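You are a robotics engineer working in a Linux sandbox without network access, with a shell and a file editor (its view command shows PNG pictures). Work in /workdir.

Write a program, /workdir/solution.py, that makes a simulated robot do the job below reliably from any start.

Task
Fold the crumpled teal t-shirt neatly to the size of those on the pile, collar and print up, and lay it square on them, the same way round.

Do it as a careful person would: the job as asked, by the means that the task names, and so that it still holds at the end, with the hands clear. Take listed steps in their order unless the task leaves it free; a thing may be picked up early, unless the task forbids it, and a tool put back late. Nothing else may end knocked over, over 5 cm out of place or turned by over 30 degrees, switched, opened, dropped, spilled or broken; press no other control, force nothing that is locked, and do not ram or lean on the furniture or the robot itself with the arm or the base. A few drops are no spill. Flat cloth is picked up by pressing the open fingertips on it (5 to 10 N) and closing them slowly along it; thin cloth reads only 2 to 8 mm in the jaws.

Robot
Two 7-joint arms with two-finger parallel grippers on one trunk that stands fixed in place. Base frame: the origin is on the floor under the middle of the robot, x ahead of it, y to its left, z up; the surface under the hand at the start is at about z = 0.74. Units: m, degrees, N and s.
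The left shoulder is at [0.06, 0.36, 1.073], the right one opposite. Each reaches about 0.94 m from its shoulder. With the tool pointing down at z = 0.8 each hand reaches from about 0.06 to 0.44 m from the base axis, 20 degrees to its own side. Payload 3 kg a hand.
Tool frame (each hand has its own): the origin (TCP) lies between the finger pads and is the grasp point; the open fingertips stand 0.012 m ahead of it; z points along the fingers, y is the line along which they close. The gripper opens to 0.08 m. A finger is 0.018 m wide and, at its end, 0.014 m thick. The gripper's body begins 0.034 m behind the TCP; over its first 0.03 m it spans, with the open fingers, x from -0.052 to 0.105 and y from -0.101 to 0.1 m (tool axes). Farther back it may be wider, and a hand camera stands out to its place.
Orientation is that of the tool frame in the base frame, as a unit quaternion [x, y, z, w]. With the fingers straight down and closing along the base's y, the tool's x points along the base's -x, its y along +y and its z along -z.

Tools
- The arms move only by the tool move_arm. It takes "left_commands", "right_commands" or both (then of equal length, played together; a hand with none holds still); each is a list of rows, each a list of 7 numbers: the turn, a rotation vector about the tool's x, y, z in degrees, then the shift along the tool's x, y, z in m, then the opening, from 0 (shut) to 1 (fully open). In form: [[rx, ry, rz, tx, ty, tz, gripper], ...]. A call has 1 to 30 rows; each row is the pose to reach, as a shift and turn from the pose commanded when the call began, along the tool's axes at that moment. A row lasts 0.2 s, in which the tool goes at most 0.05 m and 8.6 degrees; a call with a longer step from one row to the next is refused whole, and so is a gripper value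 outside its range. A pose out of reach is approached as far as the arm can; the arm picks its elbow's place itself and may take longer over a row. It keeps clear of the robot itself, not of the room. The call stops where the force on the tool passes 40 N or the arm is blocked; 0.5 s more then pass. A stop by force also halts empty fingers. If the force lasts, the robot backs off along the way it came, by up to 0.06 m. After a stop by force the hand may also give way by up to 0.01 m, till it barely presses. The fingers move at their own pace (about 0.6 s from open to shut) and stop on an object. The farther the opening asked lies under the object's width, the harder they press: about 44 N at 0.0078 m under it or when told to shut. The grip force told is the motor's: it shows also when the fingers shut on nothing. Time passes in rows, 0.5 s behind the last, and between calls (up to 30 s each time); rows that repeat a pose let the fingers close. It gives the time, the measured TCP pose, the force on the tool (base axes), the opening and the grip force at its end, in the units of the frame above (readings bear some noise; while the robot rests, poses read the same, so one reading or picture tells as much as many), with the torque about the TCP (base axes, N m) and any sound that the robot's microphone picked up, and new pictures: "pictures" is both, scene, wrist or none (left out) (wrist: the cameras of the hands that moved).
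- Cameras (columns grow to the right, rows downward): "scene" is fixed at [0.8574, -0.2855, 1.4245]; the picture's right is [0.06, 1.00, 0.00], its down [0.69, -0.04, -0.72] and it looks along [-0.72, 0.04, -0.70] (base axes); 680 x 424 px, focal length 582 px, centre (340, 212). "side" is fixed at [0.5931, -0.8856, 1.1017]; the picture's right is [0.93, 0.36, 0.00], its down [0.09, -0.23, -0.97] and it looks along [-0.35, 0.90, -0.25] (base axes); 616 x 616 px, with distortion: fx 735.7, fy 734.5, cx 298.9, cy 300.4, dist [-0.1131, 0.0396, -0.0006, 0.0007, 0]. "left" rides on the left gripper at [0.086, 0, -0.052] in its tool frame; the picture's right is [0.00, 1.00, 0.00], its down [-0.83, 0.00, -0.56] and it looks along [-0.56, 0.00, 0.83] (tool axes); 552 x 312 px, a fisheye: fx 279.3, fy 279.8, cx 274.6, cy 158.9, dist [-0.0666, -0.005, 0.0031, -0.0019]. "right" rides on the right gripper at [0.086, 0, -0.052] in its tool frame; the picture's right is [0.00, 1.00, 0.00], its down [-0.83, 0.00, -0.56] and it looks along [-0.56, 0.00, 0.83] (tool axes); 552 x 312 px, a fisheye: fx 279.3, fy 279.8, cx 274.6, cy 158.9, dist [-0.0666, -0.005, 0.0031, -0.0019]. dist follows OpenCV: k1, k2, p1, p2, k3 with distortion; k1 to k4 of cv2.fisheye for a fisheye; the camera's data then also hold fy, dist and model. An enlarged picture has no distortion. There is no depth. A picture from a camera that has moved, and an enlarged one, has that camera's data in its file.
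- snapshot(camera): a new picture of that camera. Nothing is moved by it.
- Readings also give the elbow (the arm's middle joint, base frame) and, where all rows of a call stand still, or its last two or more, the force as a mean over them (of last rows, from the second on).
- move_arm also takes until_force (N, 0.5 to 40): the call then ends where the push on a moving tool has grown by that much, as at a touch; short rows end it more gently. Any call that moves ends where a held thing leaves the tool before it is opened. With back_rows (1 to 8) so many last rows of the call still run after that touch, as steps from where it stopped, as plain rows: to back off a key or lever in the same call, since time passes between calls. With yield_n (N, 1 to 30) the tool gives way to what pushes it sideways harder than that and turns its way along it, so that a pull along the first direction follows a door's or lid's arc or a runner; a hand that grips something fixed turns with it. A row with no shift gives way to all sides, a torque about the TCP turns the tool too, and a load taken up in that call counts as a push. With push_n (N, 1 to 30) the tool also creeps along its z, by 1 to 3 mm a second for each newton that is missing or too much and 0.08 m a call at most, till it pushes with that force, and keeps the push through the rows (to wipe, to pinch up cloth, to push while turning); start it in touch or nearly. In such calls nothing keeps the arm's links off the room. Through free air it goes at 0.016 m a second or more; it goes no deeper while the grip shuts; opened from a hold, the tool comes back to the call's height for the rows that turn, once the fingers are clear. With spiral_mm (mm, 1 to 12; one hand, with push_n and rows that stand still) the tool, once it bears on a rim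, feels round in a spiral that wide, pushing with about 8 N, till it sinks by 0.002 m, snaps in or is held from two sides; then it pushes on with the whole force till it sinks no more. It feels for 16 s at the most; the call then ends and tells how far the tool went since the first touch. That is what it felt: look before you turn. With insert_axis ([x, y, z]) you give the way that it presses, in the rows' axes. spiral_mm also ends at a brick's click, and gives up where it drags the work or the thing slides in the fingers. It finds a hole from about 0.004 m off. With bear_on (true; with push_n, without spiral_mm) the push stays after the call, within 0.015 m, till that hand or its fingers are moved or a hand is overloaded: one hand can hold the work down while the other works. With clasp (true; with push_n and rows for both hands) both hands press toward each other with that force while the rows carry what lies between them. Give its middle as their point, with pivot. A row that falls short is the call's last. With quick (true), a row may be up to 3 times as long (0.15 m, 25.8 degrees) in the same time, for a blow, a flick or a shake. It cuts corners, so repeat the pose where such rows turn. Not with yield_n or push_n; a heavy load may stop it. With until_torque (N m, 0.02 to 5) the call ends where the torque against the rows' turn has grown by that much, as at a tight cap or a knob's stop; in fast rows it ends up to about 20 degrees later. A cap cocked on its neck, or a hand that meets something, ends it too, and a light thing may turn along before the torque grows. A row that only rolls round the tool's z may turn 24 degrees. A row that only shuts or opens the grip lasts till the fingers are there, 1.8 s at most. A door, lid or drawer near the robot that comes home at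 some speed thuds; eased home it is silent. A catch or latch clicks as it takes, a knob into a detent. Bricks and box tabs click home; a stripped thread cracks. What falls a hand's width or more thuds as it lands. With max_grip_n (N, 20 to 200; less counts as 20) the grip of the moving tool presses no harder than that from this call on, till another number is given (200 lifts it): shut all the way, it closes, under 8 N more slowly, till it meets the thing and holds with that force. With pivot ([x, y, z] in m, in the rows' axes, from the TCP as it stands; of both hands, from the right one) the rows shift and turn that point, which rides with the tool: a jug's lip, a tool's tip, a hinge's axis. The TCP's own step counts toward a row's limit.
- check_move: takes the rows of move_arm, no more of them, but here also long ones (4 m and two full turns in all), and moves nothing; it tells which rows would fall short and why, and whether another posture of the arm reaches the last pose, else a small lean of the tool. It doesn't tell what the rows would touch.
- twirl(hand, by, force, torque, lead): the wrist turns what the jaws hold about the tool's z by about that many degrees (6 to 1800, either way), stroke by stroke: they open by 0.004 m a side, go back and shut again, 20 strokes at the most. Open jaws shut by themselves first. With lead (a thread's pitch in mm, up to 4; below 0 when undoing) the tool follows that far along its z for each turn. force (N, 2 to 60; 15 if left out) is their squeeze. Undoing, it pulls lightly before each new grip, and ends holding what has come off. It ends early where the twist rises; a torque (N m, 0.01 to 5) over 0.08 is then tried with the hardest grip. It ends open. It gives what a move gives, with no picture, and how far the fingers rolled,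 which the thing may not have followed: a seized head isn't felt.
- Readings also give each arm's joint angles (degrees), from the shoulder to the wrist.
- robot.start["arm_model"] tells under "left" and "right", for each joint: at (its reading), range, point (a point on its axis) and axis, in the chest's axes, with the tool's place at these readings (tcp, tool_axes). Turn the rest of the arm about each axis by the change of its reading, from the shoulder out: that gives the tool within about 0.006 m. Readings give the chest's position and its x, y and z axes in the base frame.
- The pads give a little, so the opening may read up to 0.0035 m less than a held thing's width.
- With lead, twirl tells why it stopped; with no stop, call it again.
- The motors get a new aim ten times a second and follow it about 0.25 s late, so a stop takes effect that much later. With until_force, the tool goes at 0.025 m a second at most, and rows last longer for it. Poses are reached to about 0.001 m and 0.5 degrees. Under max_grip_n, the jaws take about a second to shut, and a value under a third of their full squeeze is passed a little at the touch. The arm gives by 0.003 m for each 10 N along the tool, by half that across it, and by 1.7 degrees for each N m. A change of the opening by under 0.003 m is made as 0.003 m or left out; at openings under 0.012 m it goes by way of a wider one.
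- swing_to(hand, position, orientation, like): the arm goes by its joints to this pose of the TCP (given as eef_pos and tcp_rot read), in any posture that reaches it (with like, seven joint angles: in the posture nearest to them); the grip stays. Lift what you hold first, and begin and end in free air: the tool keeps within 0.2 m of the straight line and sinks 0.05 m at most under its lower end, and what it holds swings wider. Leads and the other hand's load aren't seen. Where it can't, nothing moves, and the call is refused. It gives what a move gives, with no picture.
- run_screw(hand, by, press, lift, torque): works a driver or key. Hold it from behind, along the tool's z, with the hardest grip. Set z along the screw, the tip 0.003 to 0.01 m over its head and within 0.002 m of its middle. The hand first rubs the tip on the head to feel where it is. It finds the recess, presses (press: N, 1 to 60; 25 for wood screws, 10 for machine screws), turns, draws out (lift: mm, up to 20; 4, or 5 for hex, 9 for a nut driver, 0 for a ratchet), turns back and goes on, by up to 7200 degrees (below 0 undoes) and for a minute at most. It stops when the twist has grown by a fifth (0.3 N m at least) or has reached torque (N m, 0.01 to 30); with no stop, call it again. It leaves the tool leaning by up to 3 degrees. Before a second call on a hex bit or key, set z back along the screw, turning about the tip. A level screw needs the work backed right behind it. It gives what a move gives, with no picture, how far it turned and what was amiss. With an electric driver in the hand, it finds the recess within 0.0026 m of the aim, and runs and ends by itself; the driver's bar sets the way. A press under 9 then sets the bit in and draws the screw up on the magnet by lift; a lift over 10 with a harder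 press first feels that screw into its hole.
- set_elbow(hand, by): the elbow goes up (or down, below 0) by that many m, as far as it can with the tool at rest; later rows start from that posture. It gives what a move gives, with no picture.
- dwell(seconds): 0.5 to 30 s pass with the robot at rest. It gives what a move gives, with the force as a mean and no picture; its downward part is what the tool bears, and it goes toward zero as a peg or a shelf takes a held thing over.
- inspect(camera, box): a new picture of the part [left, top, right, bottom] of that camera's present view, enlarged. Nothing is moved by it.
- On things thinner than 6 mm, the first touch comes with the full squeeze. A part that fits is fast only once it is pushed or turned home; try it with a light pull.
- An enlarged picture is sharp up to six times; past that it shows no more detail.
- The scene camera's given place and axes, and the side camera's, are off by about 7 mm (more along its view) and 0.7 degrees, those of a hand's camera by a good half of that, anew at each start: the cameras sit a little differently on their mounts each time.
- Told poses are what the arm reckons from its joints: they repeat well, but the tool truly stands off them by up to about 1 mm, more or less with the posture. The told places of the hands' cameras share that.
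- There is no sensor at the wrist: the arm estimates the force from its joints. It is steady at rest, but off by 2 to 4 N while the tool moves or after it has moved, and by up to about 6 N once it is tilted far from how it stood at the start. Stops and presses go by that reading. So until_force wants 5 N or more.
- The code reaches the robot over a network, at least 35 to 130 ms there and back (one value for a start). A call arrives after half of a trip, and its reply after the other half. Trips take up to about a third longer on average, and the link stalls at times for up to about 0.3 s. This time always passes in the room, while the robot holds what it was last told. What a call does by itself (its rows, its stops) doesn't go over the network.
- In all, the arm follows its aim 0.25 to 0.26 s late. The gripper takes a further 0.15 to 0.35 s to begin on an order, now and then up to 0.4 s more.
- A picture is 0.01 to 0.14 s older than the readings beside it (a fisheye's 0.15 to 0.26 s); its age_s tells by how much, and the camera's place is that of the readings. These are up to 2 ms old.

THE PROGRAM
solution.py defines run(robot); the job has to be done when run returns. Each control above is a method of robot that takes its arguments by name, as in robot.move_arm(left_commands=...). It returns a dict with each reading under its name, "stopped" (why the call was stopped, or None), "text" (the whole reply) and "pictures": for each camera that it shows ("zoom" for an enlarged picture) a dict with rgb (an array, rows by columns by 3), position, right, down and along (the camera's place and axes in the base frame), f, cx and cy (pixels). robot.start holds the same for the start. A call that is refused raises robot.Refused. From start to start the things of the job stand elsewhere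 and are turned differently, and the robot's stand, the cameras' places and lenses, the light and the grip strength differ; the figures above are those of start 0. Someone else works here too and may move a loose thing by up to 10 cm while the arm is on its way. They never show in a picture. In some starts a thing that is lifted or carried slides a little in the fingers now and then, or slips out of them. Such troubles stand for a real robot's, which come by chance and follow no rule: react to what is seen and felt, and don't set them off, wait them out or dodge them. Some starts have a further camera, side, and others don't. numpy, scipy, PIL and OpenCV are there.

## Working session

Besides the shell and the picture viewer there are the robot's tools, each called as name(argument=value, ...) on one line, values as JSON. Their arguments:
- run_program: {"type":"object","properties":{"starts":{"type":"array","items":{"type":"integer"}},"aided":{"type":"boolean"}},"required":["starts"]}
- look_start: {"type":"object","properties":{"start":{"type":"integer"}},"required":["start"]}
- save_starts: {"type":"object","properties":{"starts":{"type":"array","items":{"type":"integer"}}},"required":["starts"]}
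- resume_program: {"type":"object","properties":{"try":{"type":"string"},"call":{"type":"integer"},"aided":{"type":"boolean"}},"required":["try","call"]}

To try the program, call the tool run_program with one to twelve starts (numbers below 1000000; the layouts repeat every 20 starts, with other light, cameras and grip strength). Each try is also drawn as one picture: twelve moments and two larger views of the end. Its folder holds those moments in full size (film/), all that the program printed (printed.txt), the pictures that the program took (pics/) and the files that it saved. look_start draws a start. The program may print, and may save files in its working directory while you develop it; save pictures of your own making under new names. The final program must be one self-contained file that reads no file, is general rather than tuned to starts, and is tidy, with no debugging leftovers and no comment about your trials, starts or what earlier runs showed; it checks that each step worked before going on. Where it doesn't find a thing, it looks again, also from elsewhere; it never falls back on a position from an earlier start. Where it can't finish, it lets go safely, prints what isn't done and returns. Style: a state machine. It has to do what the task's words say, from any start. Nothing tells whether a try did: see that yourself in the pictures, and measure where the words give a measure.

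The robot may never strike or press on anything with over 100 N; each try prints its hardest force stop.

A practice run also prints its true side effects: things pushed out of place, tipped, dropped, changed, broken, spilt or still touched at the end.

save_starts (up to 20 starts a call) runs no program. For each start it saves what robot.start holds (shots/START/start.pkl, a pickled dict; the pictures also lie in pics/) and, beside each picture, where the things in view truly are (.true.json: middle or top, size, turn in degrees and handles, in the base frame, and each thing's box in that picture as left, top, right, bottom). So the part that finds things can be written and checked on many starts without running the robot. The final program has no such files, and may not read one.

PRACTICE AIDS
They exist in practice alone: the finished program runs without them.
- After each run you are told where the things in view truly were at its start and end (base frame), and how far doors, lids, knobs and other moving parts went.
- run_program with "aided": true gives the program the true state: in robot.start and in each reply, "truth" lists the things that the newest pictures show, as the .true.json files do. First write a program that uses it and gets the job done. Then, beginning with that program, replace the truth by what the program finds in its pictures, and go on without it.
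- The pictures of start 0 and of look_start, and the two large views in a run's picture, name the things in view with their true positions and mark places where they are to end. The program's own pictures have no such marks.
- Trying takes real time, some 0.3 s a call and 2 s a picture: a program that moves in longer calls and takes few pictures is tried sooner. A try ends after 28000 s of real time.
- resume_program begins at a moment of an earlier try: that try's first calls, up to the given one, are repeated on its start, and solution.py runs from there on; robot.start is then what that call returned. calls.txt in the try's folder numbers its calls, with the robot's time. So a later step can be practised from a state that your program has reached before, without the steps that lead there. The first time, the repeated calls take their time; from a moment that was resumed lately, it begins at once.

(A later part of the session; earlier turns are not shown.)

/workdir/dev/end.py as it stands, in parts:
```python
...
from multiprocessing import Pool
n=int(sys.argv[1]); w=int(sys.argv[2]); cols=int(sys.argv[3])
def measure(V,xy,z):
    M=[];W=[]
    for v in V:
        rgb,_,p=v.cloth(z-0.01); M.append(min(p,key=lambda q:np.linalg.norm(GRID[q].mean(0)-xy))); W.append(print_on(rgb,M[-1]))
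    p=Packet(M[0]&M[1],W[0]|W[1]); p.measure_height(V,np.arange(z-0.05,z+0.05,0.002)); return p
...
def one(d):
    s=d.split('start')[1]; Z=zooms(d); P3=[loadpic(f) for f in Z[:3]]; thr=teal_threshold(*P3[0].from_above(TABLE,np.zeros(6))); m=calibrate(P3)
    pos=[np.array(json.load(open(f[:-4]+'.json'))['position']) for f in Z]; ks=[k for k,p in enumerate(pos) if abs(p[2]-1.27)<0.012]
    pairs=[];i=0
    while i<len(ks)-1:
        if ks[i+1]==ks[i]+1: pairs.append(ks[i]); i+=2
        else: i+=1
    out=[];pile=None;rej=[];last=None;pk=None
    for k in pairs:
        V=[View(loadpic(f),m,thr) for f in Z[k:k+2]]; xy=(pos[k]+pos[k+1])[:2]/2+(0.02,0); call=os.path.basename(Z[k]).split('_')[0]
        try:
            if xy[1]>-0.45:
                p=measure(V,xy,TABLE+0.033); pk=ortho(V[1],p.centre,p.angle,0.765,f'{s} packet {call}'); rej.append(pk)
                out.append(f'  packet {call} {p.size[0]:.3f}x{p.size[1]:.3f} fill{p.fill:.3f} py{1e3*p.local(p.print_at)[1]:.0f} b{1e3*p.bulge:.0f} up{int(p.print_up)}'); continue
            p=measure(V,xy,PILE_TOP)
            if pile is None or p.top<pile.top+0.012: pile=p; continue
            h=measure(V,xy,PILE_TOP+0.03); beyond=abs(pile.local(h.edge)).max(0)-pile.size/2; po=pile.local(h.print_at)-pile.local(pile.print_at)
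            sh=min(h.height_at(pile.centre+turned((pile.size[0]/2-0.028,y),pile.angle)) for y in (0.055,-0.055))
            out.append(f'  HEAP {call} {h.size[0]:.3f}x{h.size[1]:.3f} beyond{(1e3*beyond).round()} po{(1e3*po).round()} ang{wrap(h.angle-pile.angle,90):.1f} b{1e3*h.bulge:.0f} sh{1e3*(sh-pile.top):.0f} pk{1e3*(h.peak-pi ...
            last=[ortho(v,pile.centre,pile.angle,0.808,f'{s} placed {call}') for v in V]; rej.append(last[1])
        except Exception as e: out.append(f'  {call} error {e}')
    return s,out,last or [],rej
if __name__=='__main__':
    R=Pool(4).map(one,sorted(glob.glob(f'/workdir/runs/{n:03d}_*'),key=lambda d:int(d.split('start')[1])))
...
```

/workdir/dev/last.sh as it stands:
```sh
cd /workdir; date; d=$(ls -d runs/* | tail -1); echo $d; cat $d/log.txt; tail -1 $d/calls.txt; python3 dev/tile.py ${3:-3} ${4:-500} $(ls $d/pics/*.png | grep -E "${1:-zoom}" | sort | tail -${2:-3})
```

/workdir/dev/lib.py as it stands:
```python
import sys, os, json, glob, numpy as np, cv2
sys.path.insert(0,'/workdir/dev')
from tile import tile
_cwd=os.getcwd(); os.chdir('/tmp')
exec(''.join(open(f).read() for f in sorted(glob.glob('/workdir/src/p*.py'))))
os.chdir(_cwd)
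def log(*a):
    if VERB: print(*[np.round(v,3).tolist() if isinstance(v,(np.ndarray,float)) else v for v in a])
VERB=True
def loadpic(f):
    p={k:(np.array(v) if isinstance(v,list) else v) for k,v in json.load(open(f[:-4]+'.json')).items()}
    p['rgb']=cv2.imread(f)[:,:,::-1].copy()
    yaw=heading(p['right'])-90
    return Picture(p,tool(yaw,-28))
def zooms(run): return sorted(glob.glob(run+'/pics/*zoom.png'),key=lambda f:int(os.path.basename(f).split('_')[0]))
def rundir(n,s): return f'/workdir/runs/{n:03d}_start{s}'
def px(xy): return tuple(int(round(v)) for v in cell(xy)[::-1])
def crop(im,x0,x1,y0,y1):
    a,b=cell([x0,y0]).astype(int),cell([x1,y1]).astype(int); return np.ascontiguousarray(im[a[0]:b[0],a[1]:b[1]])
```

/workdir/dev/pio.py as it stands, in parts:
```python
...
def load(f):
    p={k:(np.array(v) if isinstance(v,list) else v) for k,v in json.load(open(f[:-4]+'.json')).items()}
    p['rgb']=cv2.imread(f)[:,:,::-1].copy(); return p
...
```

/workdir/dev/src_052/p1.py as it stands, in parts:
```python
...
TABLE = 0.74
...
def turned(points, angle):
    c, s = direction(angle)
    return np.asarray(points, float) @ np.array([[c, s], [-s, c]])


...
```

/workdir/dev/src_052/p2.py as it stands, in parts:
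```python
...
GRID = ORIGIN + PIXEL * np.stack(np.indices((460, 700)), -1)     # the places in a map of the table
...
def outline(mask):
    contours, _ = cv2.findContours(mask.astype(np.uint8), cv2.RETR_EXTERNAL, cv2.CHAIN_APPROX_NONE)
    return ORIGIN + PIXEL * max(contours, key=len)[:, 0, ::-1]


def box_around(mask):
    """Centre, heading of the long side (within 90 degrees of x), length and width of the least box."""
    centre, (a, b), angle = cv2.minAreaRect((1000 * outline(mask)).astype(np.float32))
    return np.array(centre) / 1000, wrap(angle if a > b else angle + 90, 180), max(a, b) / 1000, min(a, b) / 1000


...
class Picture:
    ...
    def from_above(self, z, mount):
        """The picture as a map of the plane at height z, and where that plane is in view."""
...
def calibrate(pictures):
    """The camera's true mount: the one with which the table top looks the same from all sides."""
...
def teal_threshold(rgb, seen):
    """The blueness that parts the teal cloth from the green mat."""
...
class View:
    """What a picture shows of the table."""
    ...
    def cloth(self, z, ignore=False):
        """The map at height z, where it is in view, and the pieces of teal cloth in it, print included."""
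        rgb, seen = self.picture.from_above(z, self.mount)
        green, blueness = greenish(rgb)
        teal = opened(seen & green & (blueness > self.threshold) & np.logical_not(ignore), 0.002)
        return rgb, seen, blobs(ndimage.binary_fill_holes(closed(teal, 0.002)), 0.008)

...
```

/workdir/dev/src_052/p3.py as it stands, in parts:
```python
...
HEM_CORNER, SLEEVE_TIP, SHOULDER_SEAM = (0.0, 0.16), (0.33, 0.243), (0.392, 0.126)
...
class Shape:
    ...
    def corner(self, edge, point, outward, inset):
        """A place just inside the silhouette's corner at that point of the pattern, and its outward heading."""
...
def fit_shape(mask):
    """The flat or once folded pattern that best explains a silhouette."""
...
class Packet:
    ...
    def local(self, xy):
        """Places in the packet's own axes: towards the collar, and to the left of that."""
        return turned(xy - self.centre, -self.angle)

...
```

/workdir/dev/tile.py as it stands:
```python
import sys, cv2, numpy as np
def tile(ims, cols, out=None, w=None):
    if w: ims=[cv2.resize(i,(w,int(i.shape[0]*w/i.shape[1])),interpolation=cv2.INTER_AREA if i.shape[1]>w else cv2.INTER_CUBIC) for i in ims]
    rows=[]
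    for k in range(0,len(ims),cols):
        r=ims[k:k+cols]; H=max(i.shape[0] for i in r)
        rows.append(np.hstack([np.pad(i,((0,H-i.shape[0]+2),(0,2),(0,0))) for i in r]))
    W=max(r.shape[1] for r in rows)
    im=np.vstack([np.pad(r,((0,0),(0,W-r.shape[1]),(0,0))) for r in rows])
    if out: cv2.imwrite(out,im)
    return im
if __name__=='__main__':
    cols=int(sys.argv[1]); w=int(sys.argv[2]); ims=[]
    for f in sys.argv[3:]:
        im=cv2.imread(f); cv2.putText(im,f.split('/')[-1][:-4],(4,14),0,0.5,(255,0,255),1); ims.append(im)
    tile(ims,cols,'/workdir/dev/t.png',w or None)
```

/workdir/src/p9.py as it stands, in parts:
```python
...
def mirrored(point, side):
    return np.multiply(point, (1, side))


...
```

View /workdir/dev/t.png

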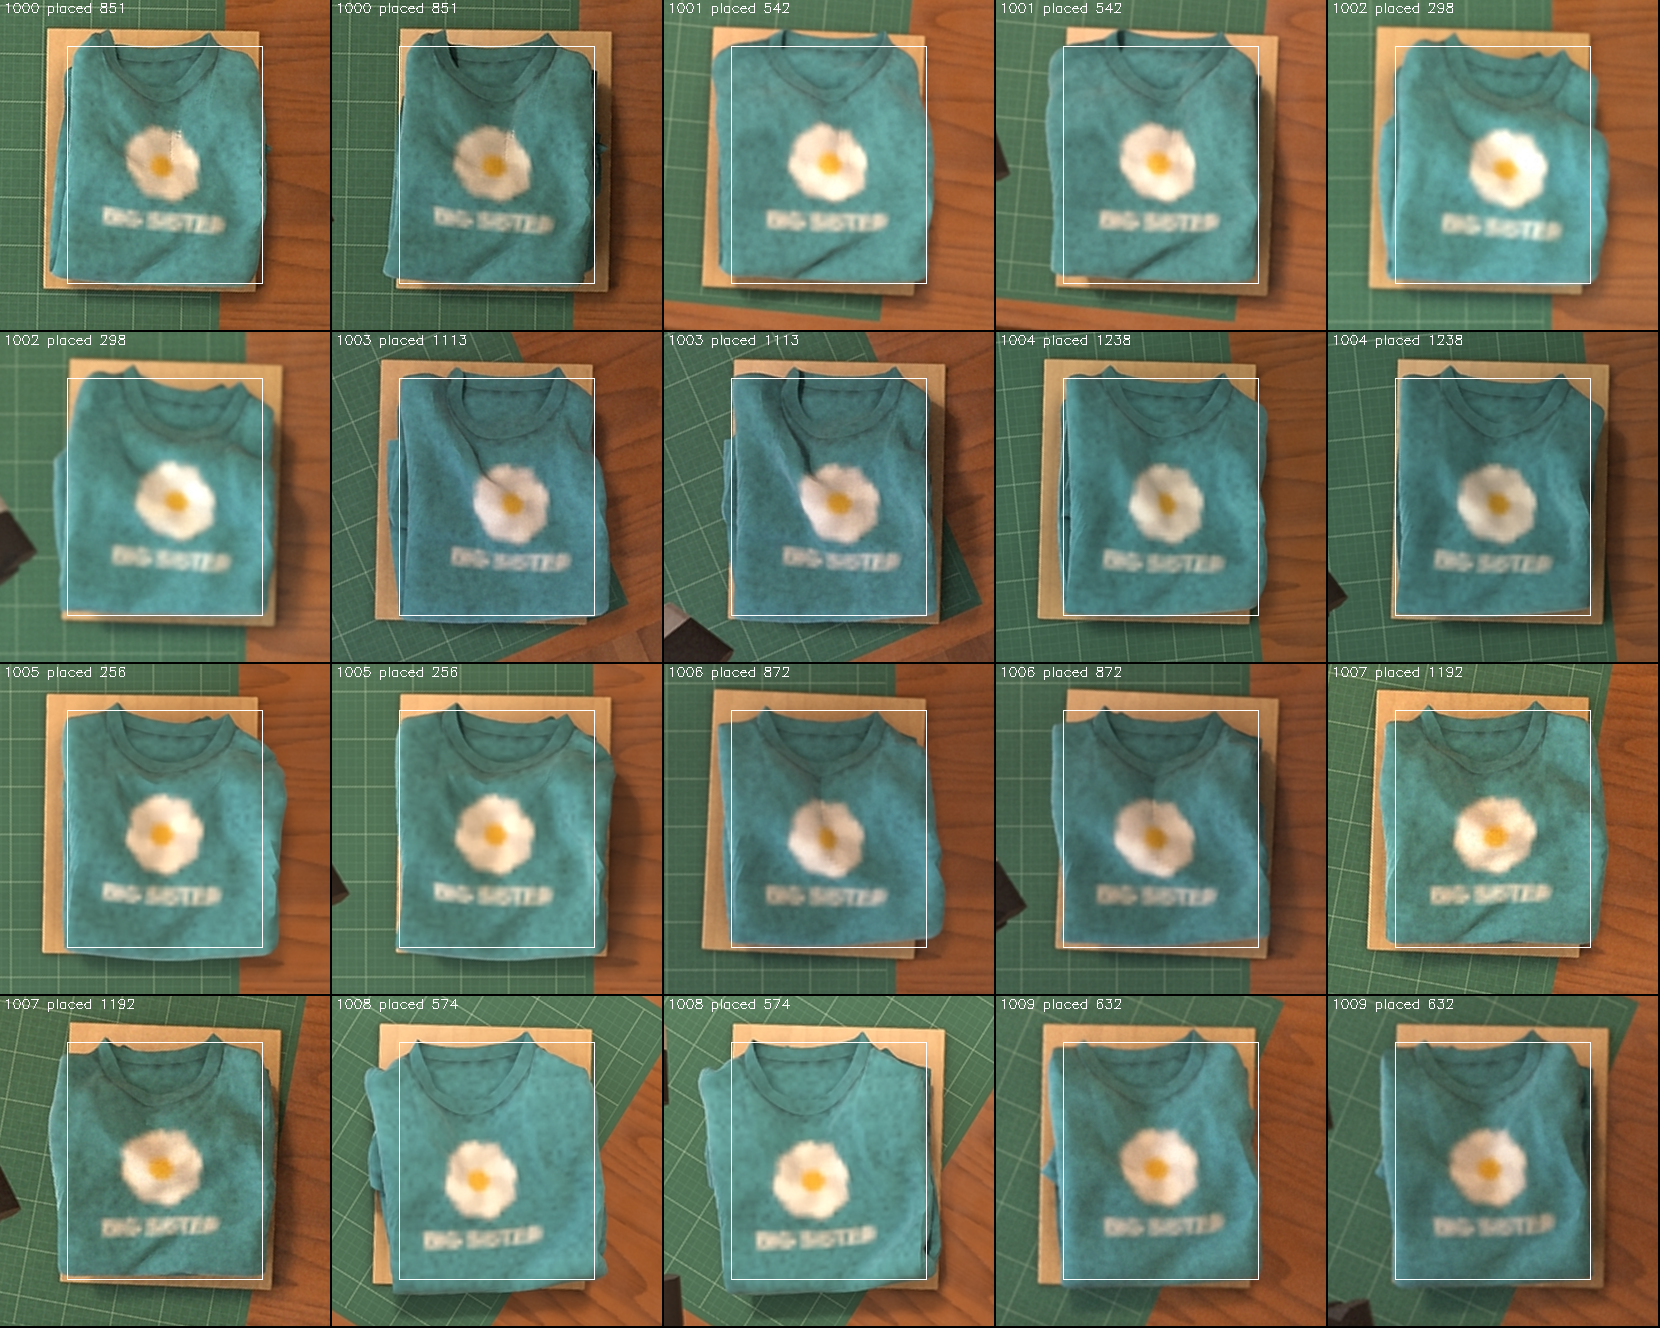

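View /workdir/dev/t1.png

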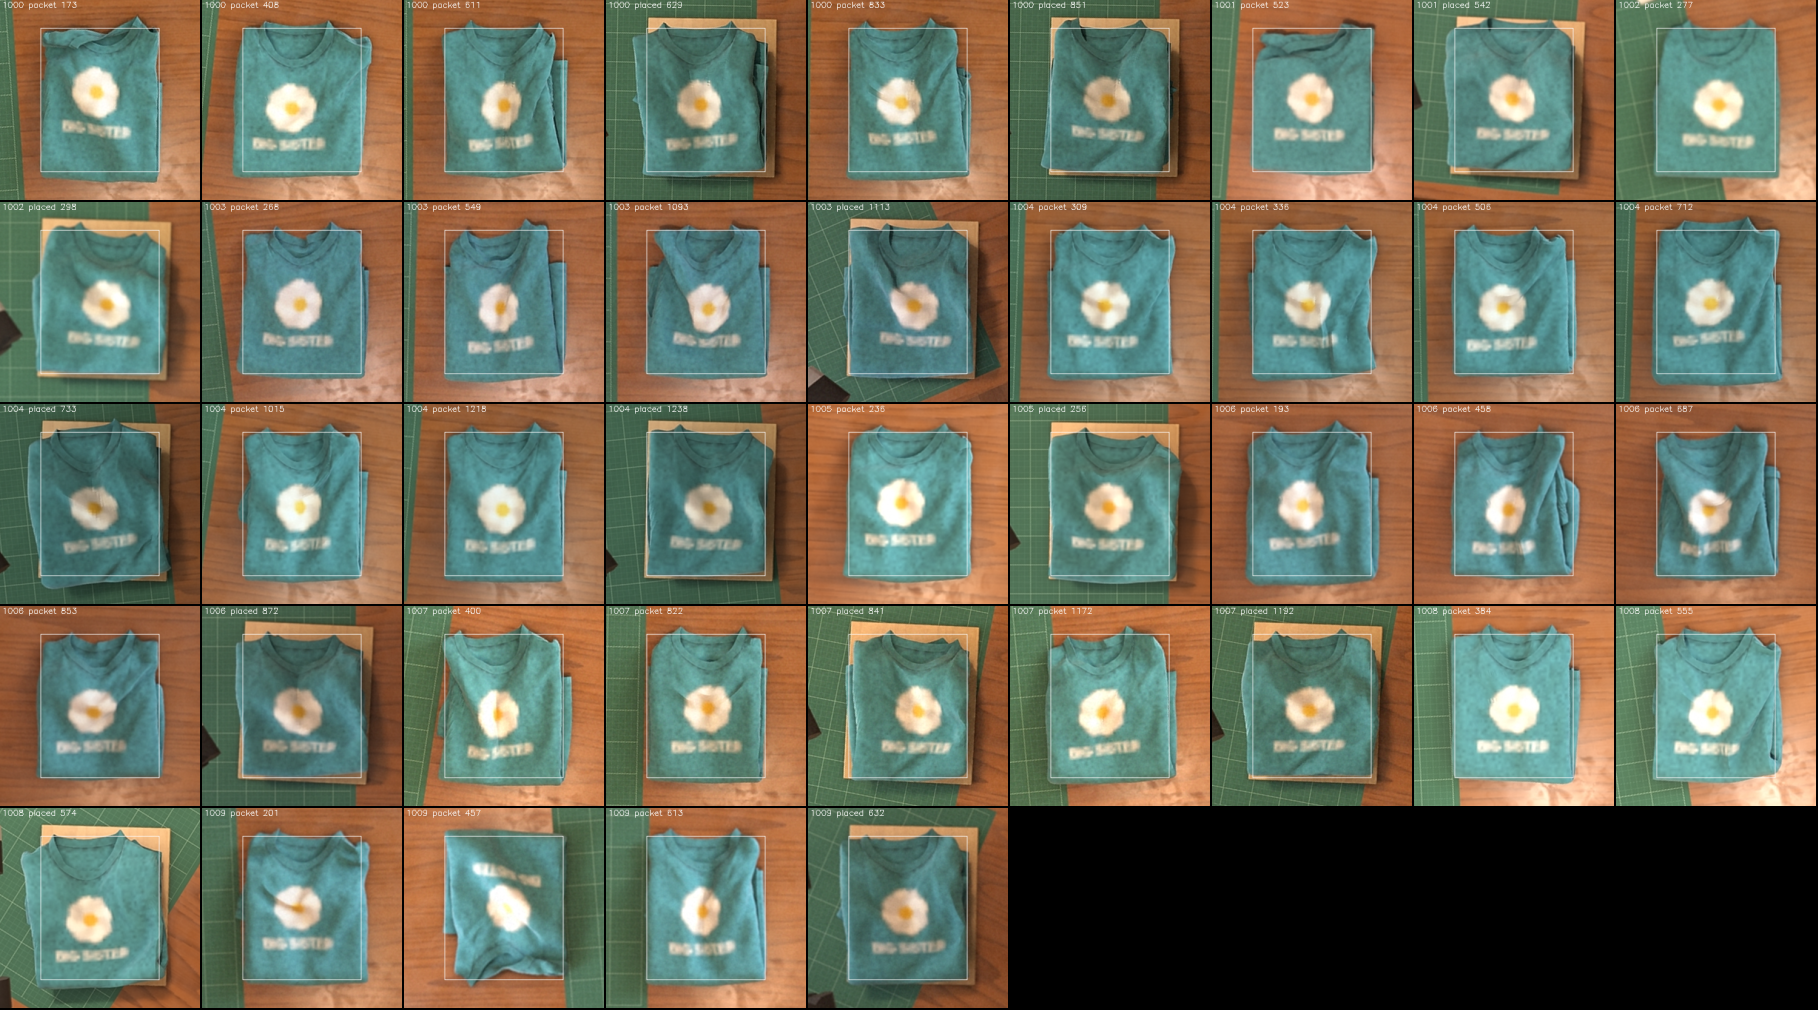

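View /workdir/runs/052_start1003/film.png

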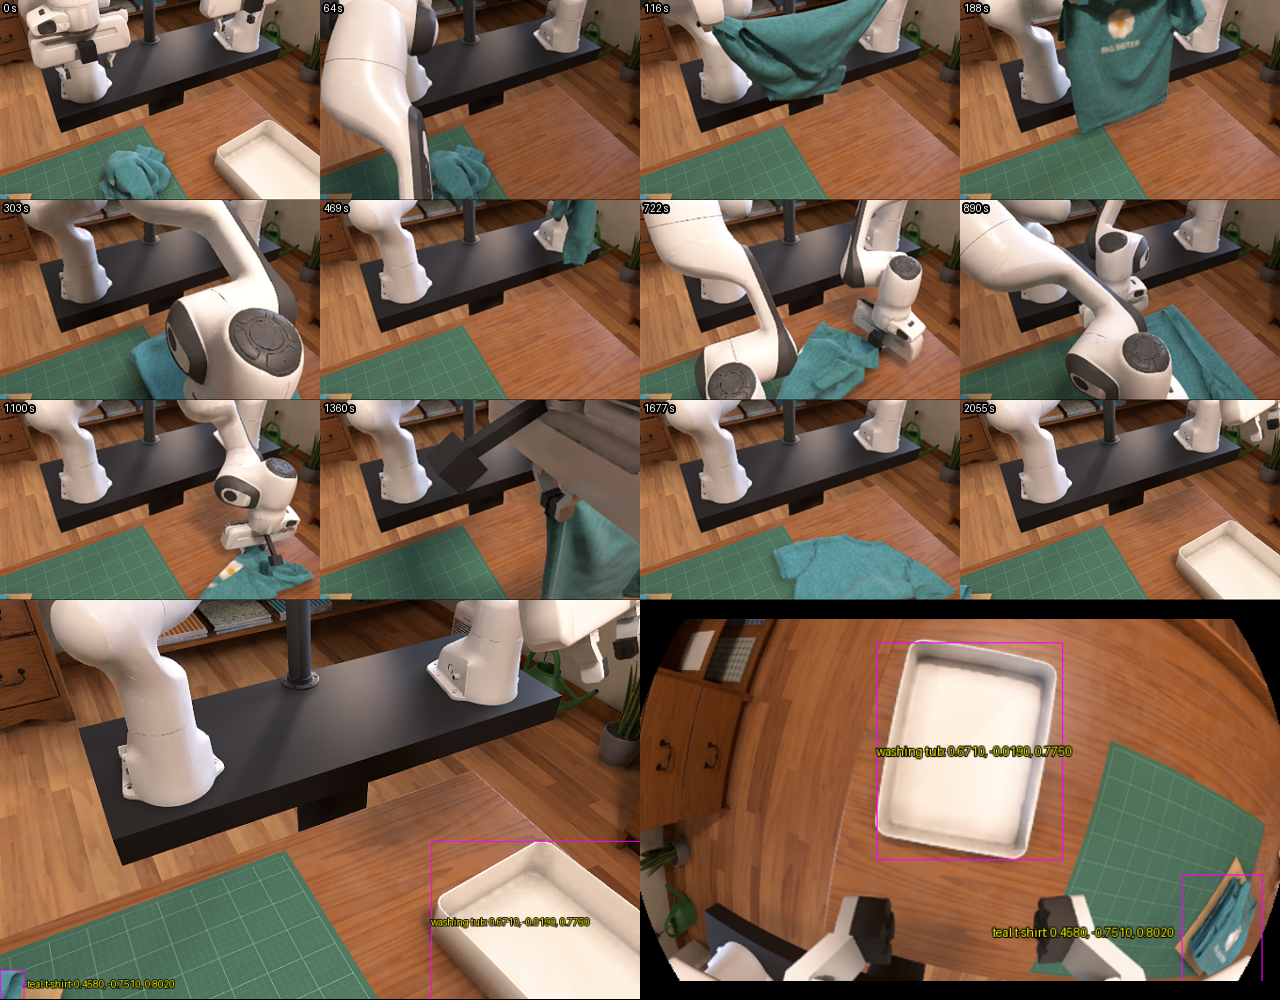

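```bash
cd /workdir/dev; cat > strips.py <<'E'
# strips.py run start:picno,...: flat shirt, strip and packet side by side
from lib import *
import lib; lib.VERB=False
n=int(sys.argv[1]); ims=[]; cache={}
for a in sys.argv[2].split(','):
    s,c=map(int,a.split(':')); d=rundir(n,s); Z=zooms(d)
    if s not in cache: cache[s]=calibrate([loadpic(f) for f in Z[:3]])
    k=[int(os.path.basename(f).split('_')[0]) for f in Z].index(c); col=[]
    for j,z,box in ((k-6,0.746,(0.32,0.84,-0.45,0.08)),(k-4,0.75,(0.30,0.82,-0.24,0.03)),(k,0.765,(0.40,0.68,-0.24,0.03))):
        im=crop(loadpic(Z[j]).from_above(z,cache[s])[0][:,:,::-1],*box)[::-1,::-1]
        col.append(cv2.resize(im,(225,225*im.shape[0]//im.shape[1]),interpolation=cv2.INTER_CUBIC))
    im=np.vstack(col).copy(); cv2.putText(im,a,(3,12),0,0.45,(255,255,255),1); ims.append(im)
tile(ims,8,'/workdir/dev/t.png')
E
python3 strips.py 52 1003:1093,1003:549,1006:458,1006:687,1007:400,1009:457,1000:173,1001:523,1004:1218,1005:236,1002:277,1008:384,1007:822,1004:309,1000:408,1004:506
```

```text
(no output)
```

View /workdir/dev/t.png

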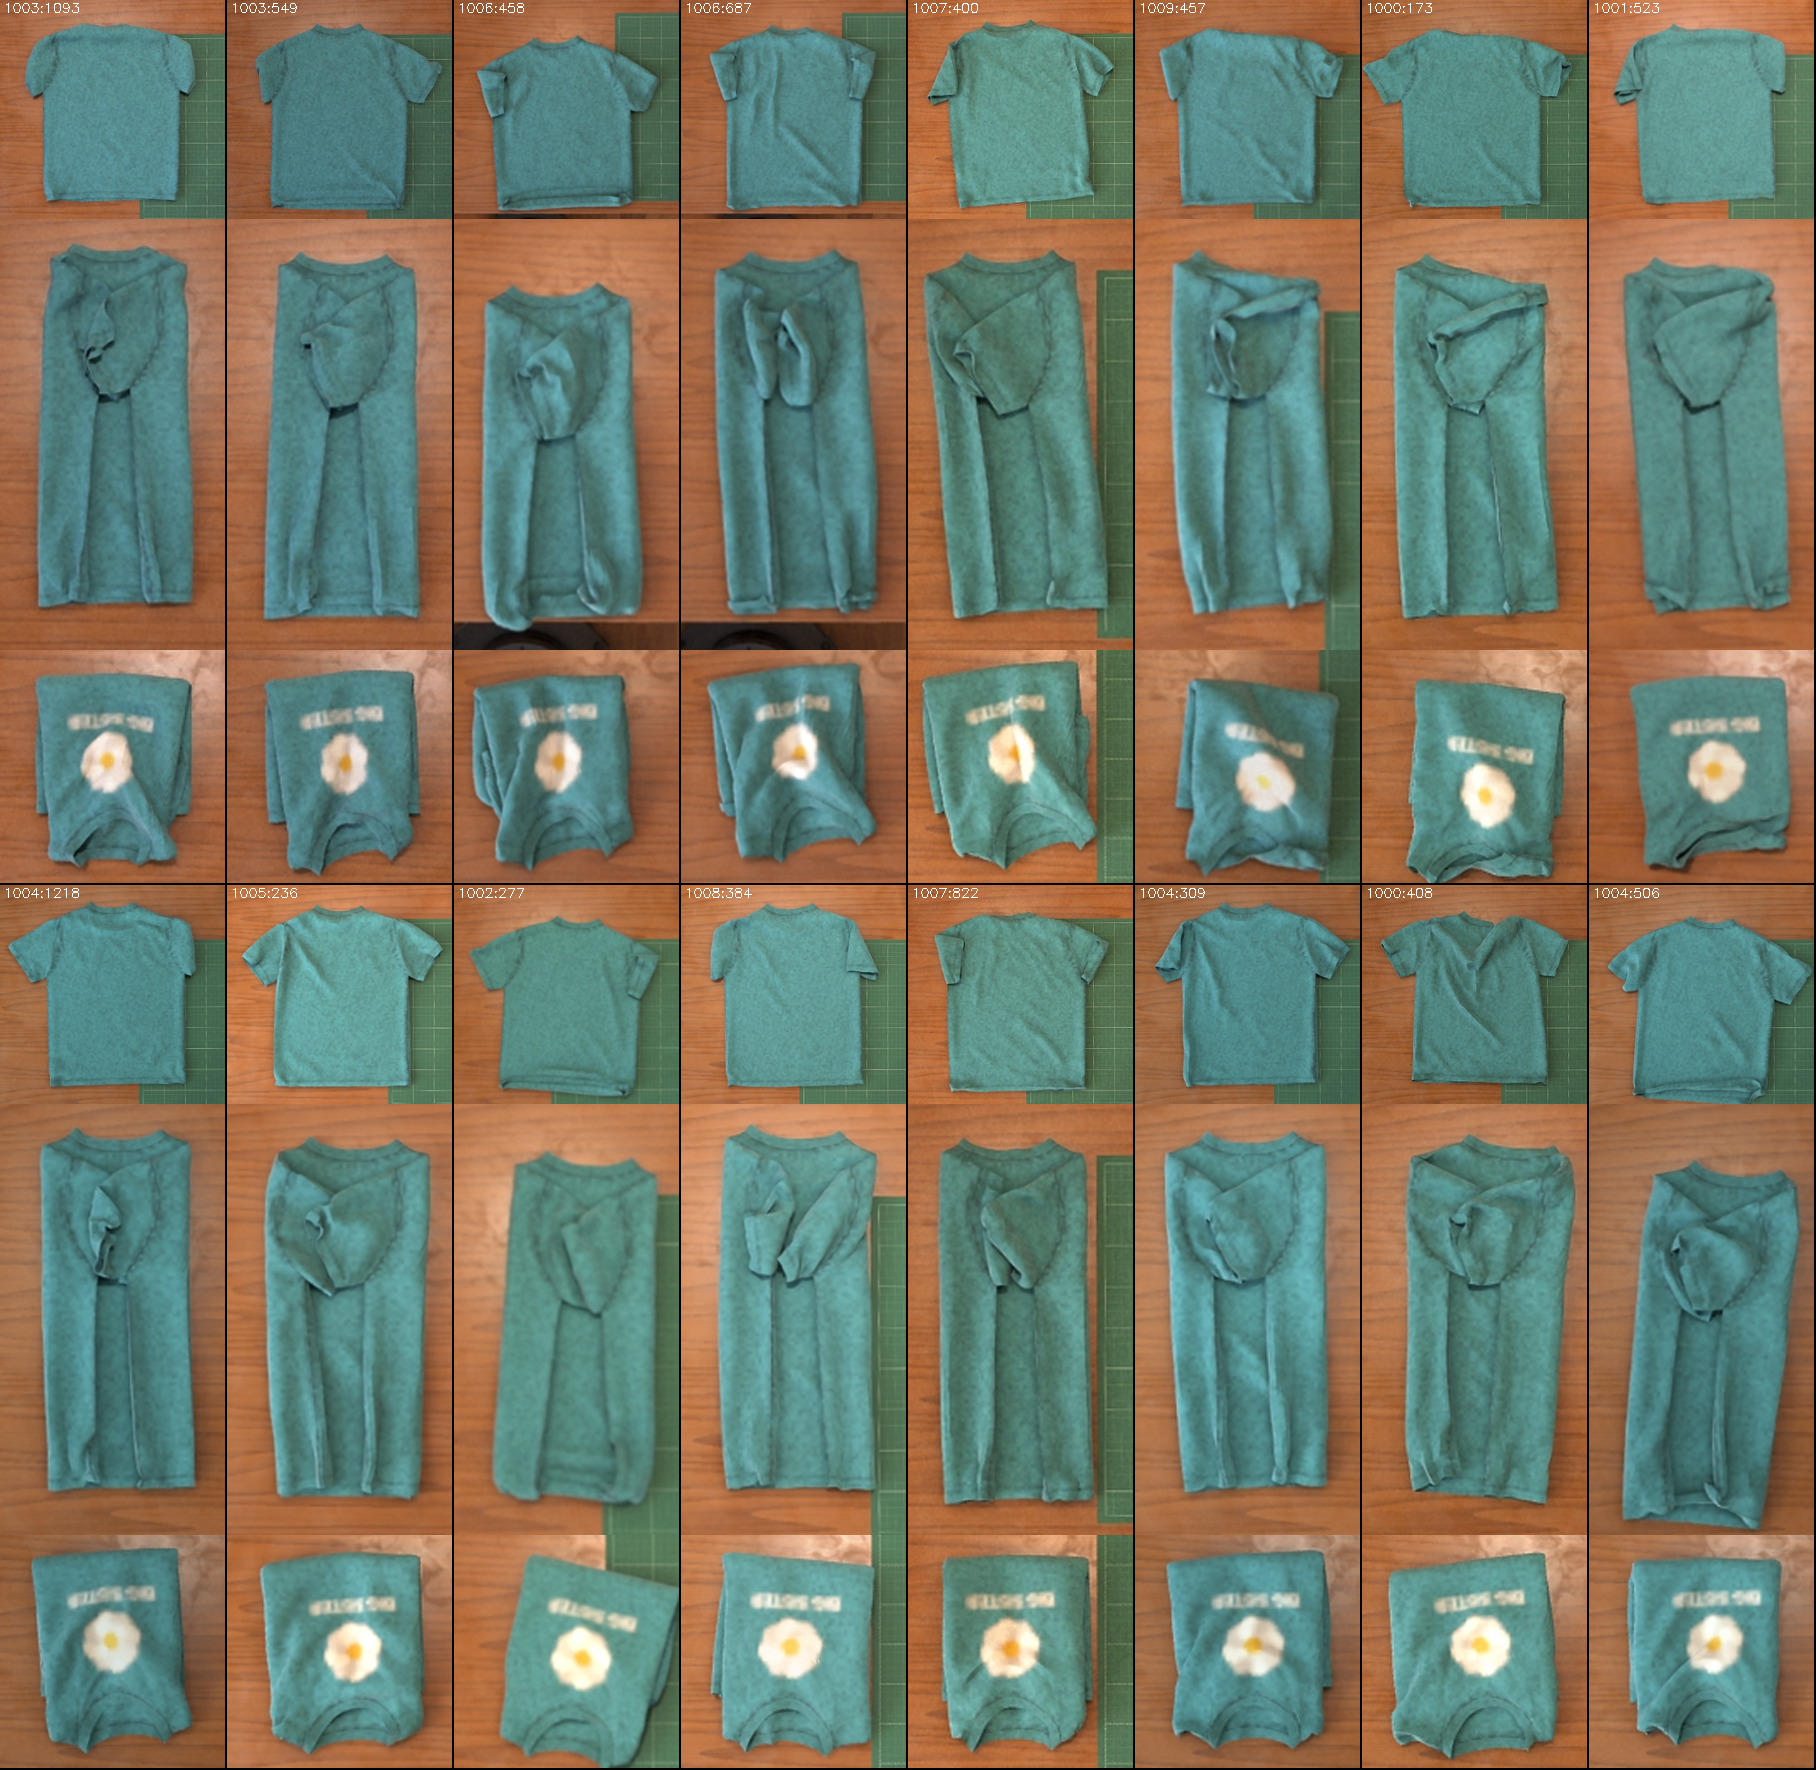

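```bash
cd /workdir/dev; cat > taper.py <<'E'
# taper.py runs: strip widths against packet quality
from end import *
def one2(d):
    s=d.split('start')[1]; Z=zooms(d); P3=[loadpic(f) for f in Z[:3]]; thr=teal_threshold(*P3[0].from_above(TABLE,np.zeros(6))); m=calibrate(P3)
    pos=[np.array(json.load(open(f[:-4]+'.json'))['position']) for f in Z]; out=[]
    two=lambda k: abs(pos[k][2]-1.27)<0.012
    for k in range(8,len(Z)-1):
        if two(k) and two(k+1) and pos[k][1]>-0.45 and not two(k-1) and not two(k-4) and not two(k-5):
          try:
            xy=(pos[k]+pos[k+1])[:2]/2+(0.02,0); p=measure([View(loadpic(f),m,thr) for f in Z[k:k+2]],xy,TABLE+0.033)
            mask=View(loadpic(Z[k-4]),m,thr).cloth(TABLE+0.01,GRID[...,1]<-0.5)[2][0]; c,ax,L,W=box_around(mask)
            flat=View(loadpic(Z[k-6]),m,thr).cloth(TABLE+0.006,GRID[...,1]<-0.55)[2][0]; sh=fit_shape(flat); e=outline(flat)
            tips=[sh.corner(e,mirrored(SLEEVE_TIP,q),(0.2,q),0)[0] for q in (1,-1)]
            loc=turned(e-sh.centre,-sh.angle); top=lambda y:loc[abs(loc[:,1]-y)<0.012,0].max()
            neck=min(top(0.05)-top(0.125),top(-0.05)-top(-0.125))
            lo=turned(outline(mask)-c,-ax); wd=lambda x:np.ptp(lo[abs(lo[:,0]-x)<0.012,1])
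            out.append((f'{d[-15:].split("/")[-1]}:{os.path.basename(Z[k]).split("_")[0]}',wd(L/2-0.045),wd(L/2-0.12),wd(0),wd(-L/2+0.05),L,p.fill,p.local(p.print_at)[1],p.size[0],p.size[1],np.linalg.norm(tips[0]-tips[1]),neck,sh.match,p.top,p.peak))
          except Exception as e: pass
    return out
if __name__=='__main__':
    D=[d for r in sys.argv[1].split(',') for d in sorted(glob.glob(f'/workdir/runs/{int(r):03d}_*'))]
    R=sum(Pool(4).map(one2,D),[]); pickle.dump(R,open('/tmp/taper.pkl','wb'))
    print('name sh chest mid hem L | fill py len wid | tips neck match top peak')
    for r in sorted(R,key=lambda r:r[1]-r[4]): print(r[0].replace('_start','/').ljust(14),*[f'{1e3*v:.0f}' for v in r[1:]])
    A=np.array([r[1:] for r in R]); print('mean',(1e3*A.mean(0)).round(),'\nsd',(1e3*A.std(0)).round()); print('corr fill',np.corrcoef(np.c_[A,A[:,0]-A[:,3]].T)[5].round(2))
E
sed -i 's/^n=int(sys.argv\[1\]); w=int(sys.argv\[2\]); cols=int(sys.argv\[3\])/if __name__=="__main__": n=int(sys.argv[1]); w=int(sys.argv[2]); cols=int(sys.argv[3])/' end.py; python3 taper.py 50,51,52
```

```text
name sh chest mid hem L | fill py len wid | tips neck match top peak
050/75:216     168 178 186 196 432 796 1 225 211 428 30 940 771 793
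051/96:215     172 182 188 194 444 833 -9 236 210 444 24 946 763 779
052/1003:1093  160 170 176 182 432 916 -5 226 180 388 15 931 767 781
052/1002:277   170 173 181 189 411 913 -5 231 188 438 28 943 769 779
052/1003:549   162 168 172 180 436 878 6 237 177 433 29 960 767 777
050/68:386     165 173 179 182 437 894 -1 219 180 381 29 932 771 781
052/1006:458   170 175 179 186 412 866 8 223 186 422 27 936 771 781
050/63:502     169 171 178 184 427 876 -4 223 183 424 17 944 771 783
051/91:400     166 173 177 180 434 896 1 237 181 490 10 959 767 785
050/64:194     169 175 180 182 436 896 11 223 184 411 20 936 771 783
052/1000:833   172 177 184 182 435 908 10 237 179 382 21 923 767 777
052/1007:400   177 182 179 187 437 860 5 235 194 438 15 937 767 783
051/89:543     168 175 175 175 424 890 8 217 181 404 17 923 771 785
050/66:686     177 179 181 183 411 922 7 206 190 425 30 931 769 779
050/70:195     172 176 180 178 436 935 5 214 178 437 13 948 773 787
051/99:255     170 180 182 176 431 912 15 226 176 420 26 935 767 775
052/1007:822   171 172 173 176 430 924 -4 227 170 403 8 921 767 773
052/1000:173   178 177 177 184 430 901 3 242 176 487 10 952 767 777
052/1006:687   171 178 184 175 435 882 7 227 179 384 20 918 769 789
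052/1009:457   171 174 181 175 428 682 0 227 180 425 5 933 769 787
051/87:238     175 180 183 179 435 894 6 232 188 432 21 946 771 779
052/1000:611   176 178 179 179 431 908 1 228 180 440 29 951 769 777
052/1006:853   183 184 186 185 405 904 10 220 185 433 27 945 767 781
051/96:581     178 180 184 180 432 887 9 236 184 433 11 933 769 783
052/1008:384   178 174 180 180 432 902 -1 232 190 393 29 931 767 773
050/62:195     176 180 181 178 437 930 3 223 182 423 13 932 773 779
051/86:540     172 172 181 173 435 911 0 230 176 410 27 942 771 781
051/89:725     172 175 176 173 433 891 11 232 178 393 23 930 771 775
050/64:479     174 174 176 174 432 926 3 222 175 432 31 950 769 783
052/1009:613   170 174 176 170 431 911 4 229 176 414 22 933 767 775
052/1004:1015  177 179 177 175 432 870 3 233 189 443 27 962 769 783
050/73:432     176 177 180 172 428 921 1 224 178 421 25 952 767 773
052/1004:1218  176 174 172 172 430 930 2 234 174 429 28 949 769 779
051/80:215     174 172 172 170 432 930 2 221 177 420 19 952 771 779
051/98:241     176 177 177 171 435 901 5 234 180 432 22 947 771 781
051/85:217     172 176 174 167 429 911 9 230 172 447 27 956 763 779
052/1003:268   184 184 186 178 432 895 5 228 190 438 22 944 763 781
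051/87:593     178 182 188 172 428 905 5 219 185 392 29 922 767 779
052/1008:555   194 197 193 188 427 914 7 229 190 456 32 966 765 777
050/61:458     180 184 180 174 430 927 8 234 178 417 33 941 765 779
050/75:481     188 184 178 182 433 930 4 230 177 434 29 956 765 773
052/1004:506   177 183 182 170 432 925 14 221 180 475 29 965 771 781
052/1001:523   175 176 176 168 423 907 3 224 180 404 10 925 763 771
051/89:922     172 172 174 164 430 917 -2 218 173 396 23 935 773 783
051/98:498     174 176 174 166 434 933 4 230 174 438 28 960 771 787
051/83:172     179 178 179 170 432 922 0 216 177 434 16 952 771 785
051/89:193     180 180 178 172 432 909 12 228 182 485 28 956 765 783
052/1004:712   188 192 190 178 426 920 4 249 190 418 24 928 765 775
050/66:446     184 184 182 175 433 914 5 212 188 432 27 943 771 781
051/86:238     184 186 182 174 428 901 7 239 188 456 31 974 761 775
052/1007:1172  185 185 183 175 424 885 8 229 190 435 29 946 765 779
050/63:268     191 191 186 180 432 918 9 218 187 448 26 940 765 781
051/94:233     188 186 182 176 428 941 0 227 180 450 30 944 769 781
051/96:405     182 184 184 170 434 921 11 237 187 387 22 922 763 771
050/79:289     185 181 178 170 405 938 6 214 178 445 29 945 771 781
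052/1009:201   188 193 187 173 426 883 1 227 194 434 35 946 767 773
052/1006:193   192 188 186 176 438 899 12 242 191 416 28 946 765 775
051/92:266     182 180 174 164 428 924 -2 229 171 481 11 962 761 775
052/1004:309   190 188 182 172 428 918 4 232 186 454 27 958 767 773
050/69:193     181 181 177 162 432 926 3 221 179 486 28 960 765 781
052/1005:236   190 192 186 170 428 913 7 233 187 466 25 965 763 775
050/66:206     191 188 183 167 430 929 9 213 188 470 31 954 771 779
050/77:270     192 188 182 168 428 925 8 227 182 409 29 932 767 775
052/1000:408   196 193 183 171 428 905 14 229 202 435 -2 916 767 775
mean [178. 180. 180. 176. 430. 902.   5. 227. 183. 430.  23. 943. 768. 779.] 
sd [ 8.  6.  5.  7.  7. 37.  5.  8.  8. 26.  8. 13.  3.  4.]
corr fill [ 0.29  0.16 -0.16 -0.37 -0.09  1.    0.16 -0.15 -0.38  0.08  0.23  0.14
 -0.03 -0.36  0.41]
```

```bash
cd /workdir/dev; d=../runs/052_start1003; cat $d/printed.txt; awk '{print $4}' $d/calls.txt | sort | uniq -c; grep -vE '^[0-9]+ [0-9.]+ s (move_arm|swing_to|dwell|inspect)$' $d/calls.txt | head; ls $d/film | head -20; python3 - <<'E'
from lib import *
import lib; lib.VERB=False
d=rundir(52,1003); Z=zooms(d); m=calibrate([loadpic(f) for f in Z[:3]]); ims=[]
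calls=[l.split() for l in open(d+'/calls.txt')]; ins=[c for c in calls if c[3]=='inspect']
for f,c in zip(Z,ins):
    P=loadpic(f)
    if P.data['position'][2]>1.35 and int(c[0])>20:
        im=crop(P.from_above(0.746,m)[0][:,:,::-1],0.25,0.88,-0.55,0.16); im=cv2.resize(im,(170,150),interpolation=cv2.INTER_AREA); cv2.putText(im,f'{c[0]} {c[1]}',(3,12),0,0.42,(255,255,255),1); ims.append(im)
tile(ims,11,'/workdir/dev/t.png'); print(len(ims))
E
```

```text
Setback in lay: it slipped out of the fingers
Setback in lay: the fingers took too little
Setback in lay: the fingers took too little
Setback in check_packet: swing_to was refused: it found no way there; nothing moved
Done.
    116 dwell
     82 inspect
    637 move_arm
    226 swing_to
00_0s.png
01_64s.png
02_116s.png
03_188s.png
04_303s.png
05_469s.png
06_722s.png
07_890s.png
08_1100s.png
09_1360s.png
10_1677s.png
11_2055s.png
59
```

View /workdir/dev/t.png

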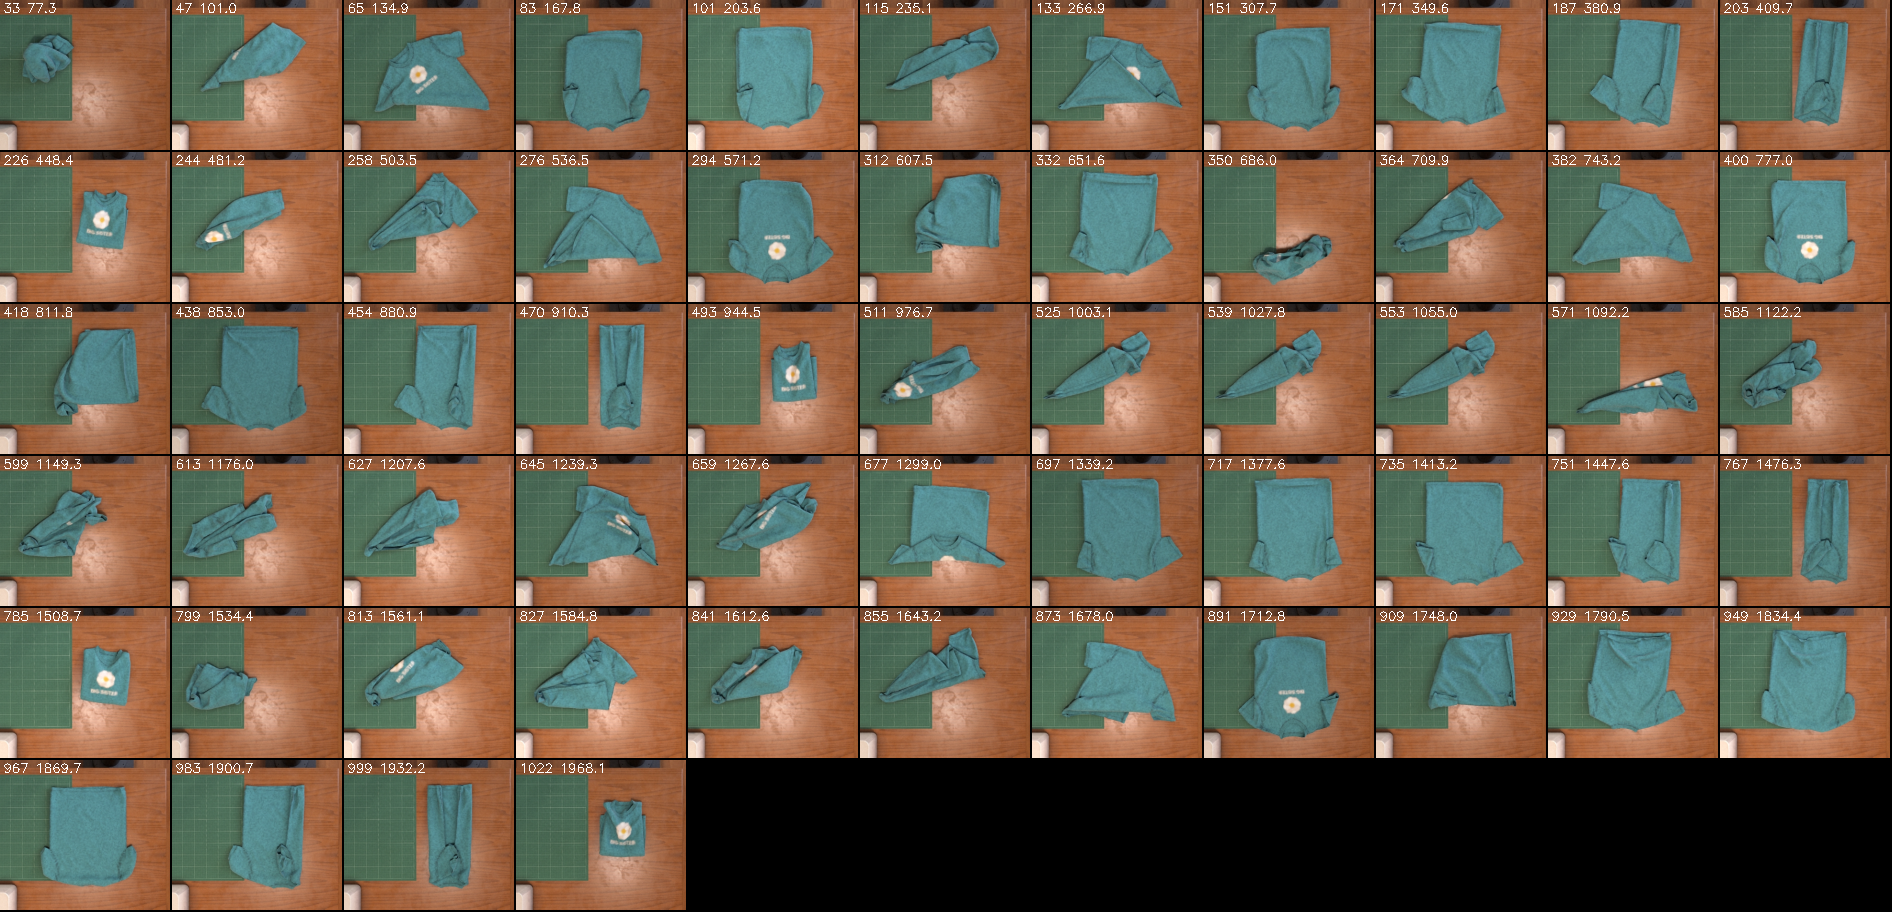

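```bash
cd /workdir/dev; d=../runs/052_start1003; awk '$1>=767 && $1<=786 || $1>=999 && $1<=1016 || $1>=525 && $1<=553 || $1>=332 && $1<=350 {printf "%s:%s(%.1f) ", $1, substr($4,1,2), $2-t} {t=$2} $1==786||$1==350||$1==553{print "\n"}' $d/calls.txt; echo; grep -h "refused" ../runs/0[345]*/log.txt | cut -c1-150 | sort | uniq -c; grep -l "refused" ../runs/0[345]*/log.txt; grep -h "stopped" ../runs/0{41,49,50,51}*/log.txt | sed 's/.*stopped in row [0-9]* //' | cut -c1-70 | sed 's/[0-9.]* N/X N/' | sort | uniq -c
```

```text
332:in(0.0) 333:sw(3.4) 334:sw(2.4) 335:mo(1.6) 336:mo(1.1) 337:mo(0.8) 338:mo(0.7) 339:mo(0.8) 340:mo(1.3) 341:mo(3.6) 342:dw(1.1) 343:mo(4.2) 344:mo(2.5) 345:mo(2.8) 346:mo(1.2) 347:sw(3.1) 348:sw(2.7) 349:dw(1.0) 350:in(0.1) 

525:in(0.0) 526:sw(2.7) 527:sw(2.5) 528:mo(1.6) 529:mo(1.1) 530:mo(0.8) 531:mo(0.7) 532:mo(0.8) 533:mo(5.5) 534:mo(1.4) 535:mo(1.5) 536:sw(2.5) 537:sw(2.5) 538:dw(1.0) 539:in(0.1) 540:sw(2.7) 541:sw(2.6) 542:mo(2.2) 543:mo(1.1) 544:mo(0.8) 545:mo(0.7) 546:mo(0.8) 547:mo(5.5) 548:mo(2.5) 549:mo(2.3) 550:sw(2.5) 551:sw(2.4) 552:dw(1.1) 553:in(0.0) 

767:in(0.1) 768:sw(2.7) 769:sw(4.3) 770:mo(1.7) 771:mo(1.2) 772:mo(0.7) 773:mo(0.8) 774:mo(0.7) 775:mo(1.8) 776:mo(1.6) 777:mo(3.6) 778:mo(1.2) 779:mo(1.6) 780:mo(1.2) 781:sw(2.3) 782:mo(1.2) 783:sw(4.7) 784:dw(1.1) 785:in(0.0) 786:sw(4.1) 

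999:in(0.1) 1000:sw(2.8) 1001:sw(4.3) 1002:mo(1.5) 1003:mo(1.2) 1004:mo(0.7) 1005:mo(0.8) 1006:mo(0.7) 1007:mo(2.0) 1008:mo(1.7) 1009:mo(3.7) 1010:mo(1.4) 1011:mo(1.7) 1012:mo(1.1) 1013:sw(2.3) 1014:sw(2.2) 1015:dw(1.1) 1016:in(0.1) 
     14 SETBACK swing_to was refused: it found no way there; nothing moved
     14 closeup failed swing_to was refused: it found no way there; nothing moved
../runs/039_start0/log.txt
../runs/039_start5/log.txt
../runs/039_start6/log.txt
../runs/039_start8/log.txt
../runs/039_start9/log.txt
../runs/041_start11/log.txt
../runs/041_start13/log.txt
../runs/041_start14/log.txt
../runs/041_start27/log.txt
../runs/041_start39/log.txt
../runs/042_start14/log.txt
../runs/043_start14/log.txt
../runs/044_start14/log.txt
../runs/045_start14/log.txt
../runs/047_start14/log.txt
      4 (right hand): the arm was blocked (arm near the robot's body); the com
    108 (right hand): the force on the tool passed its limit at X N (the read
      8 (right hand): the held thing left the tool; the commanded pose is now 
```

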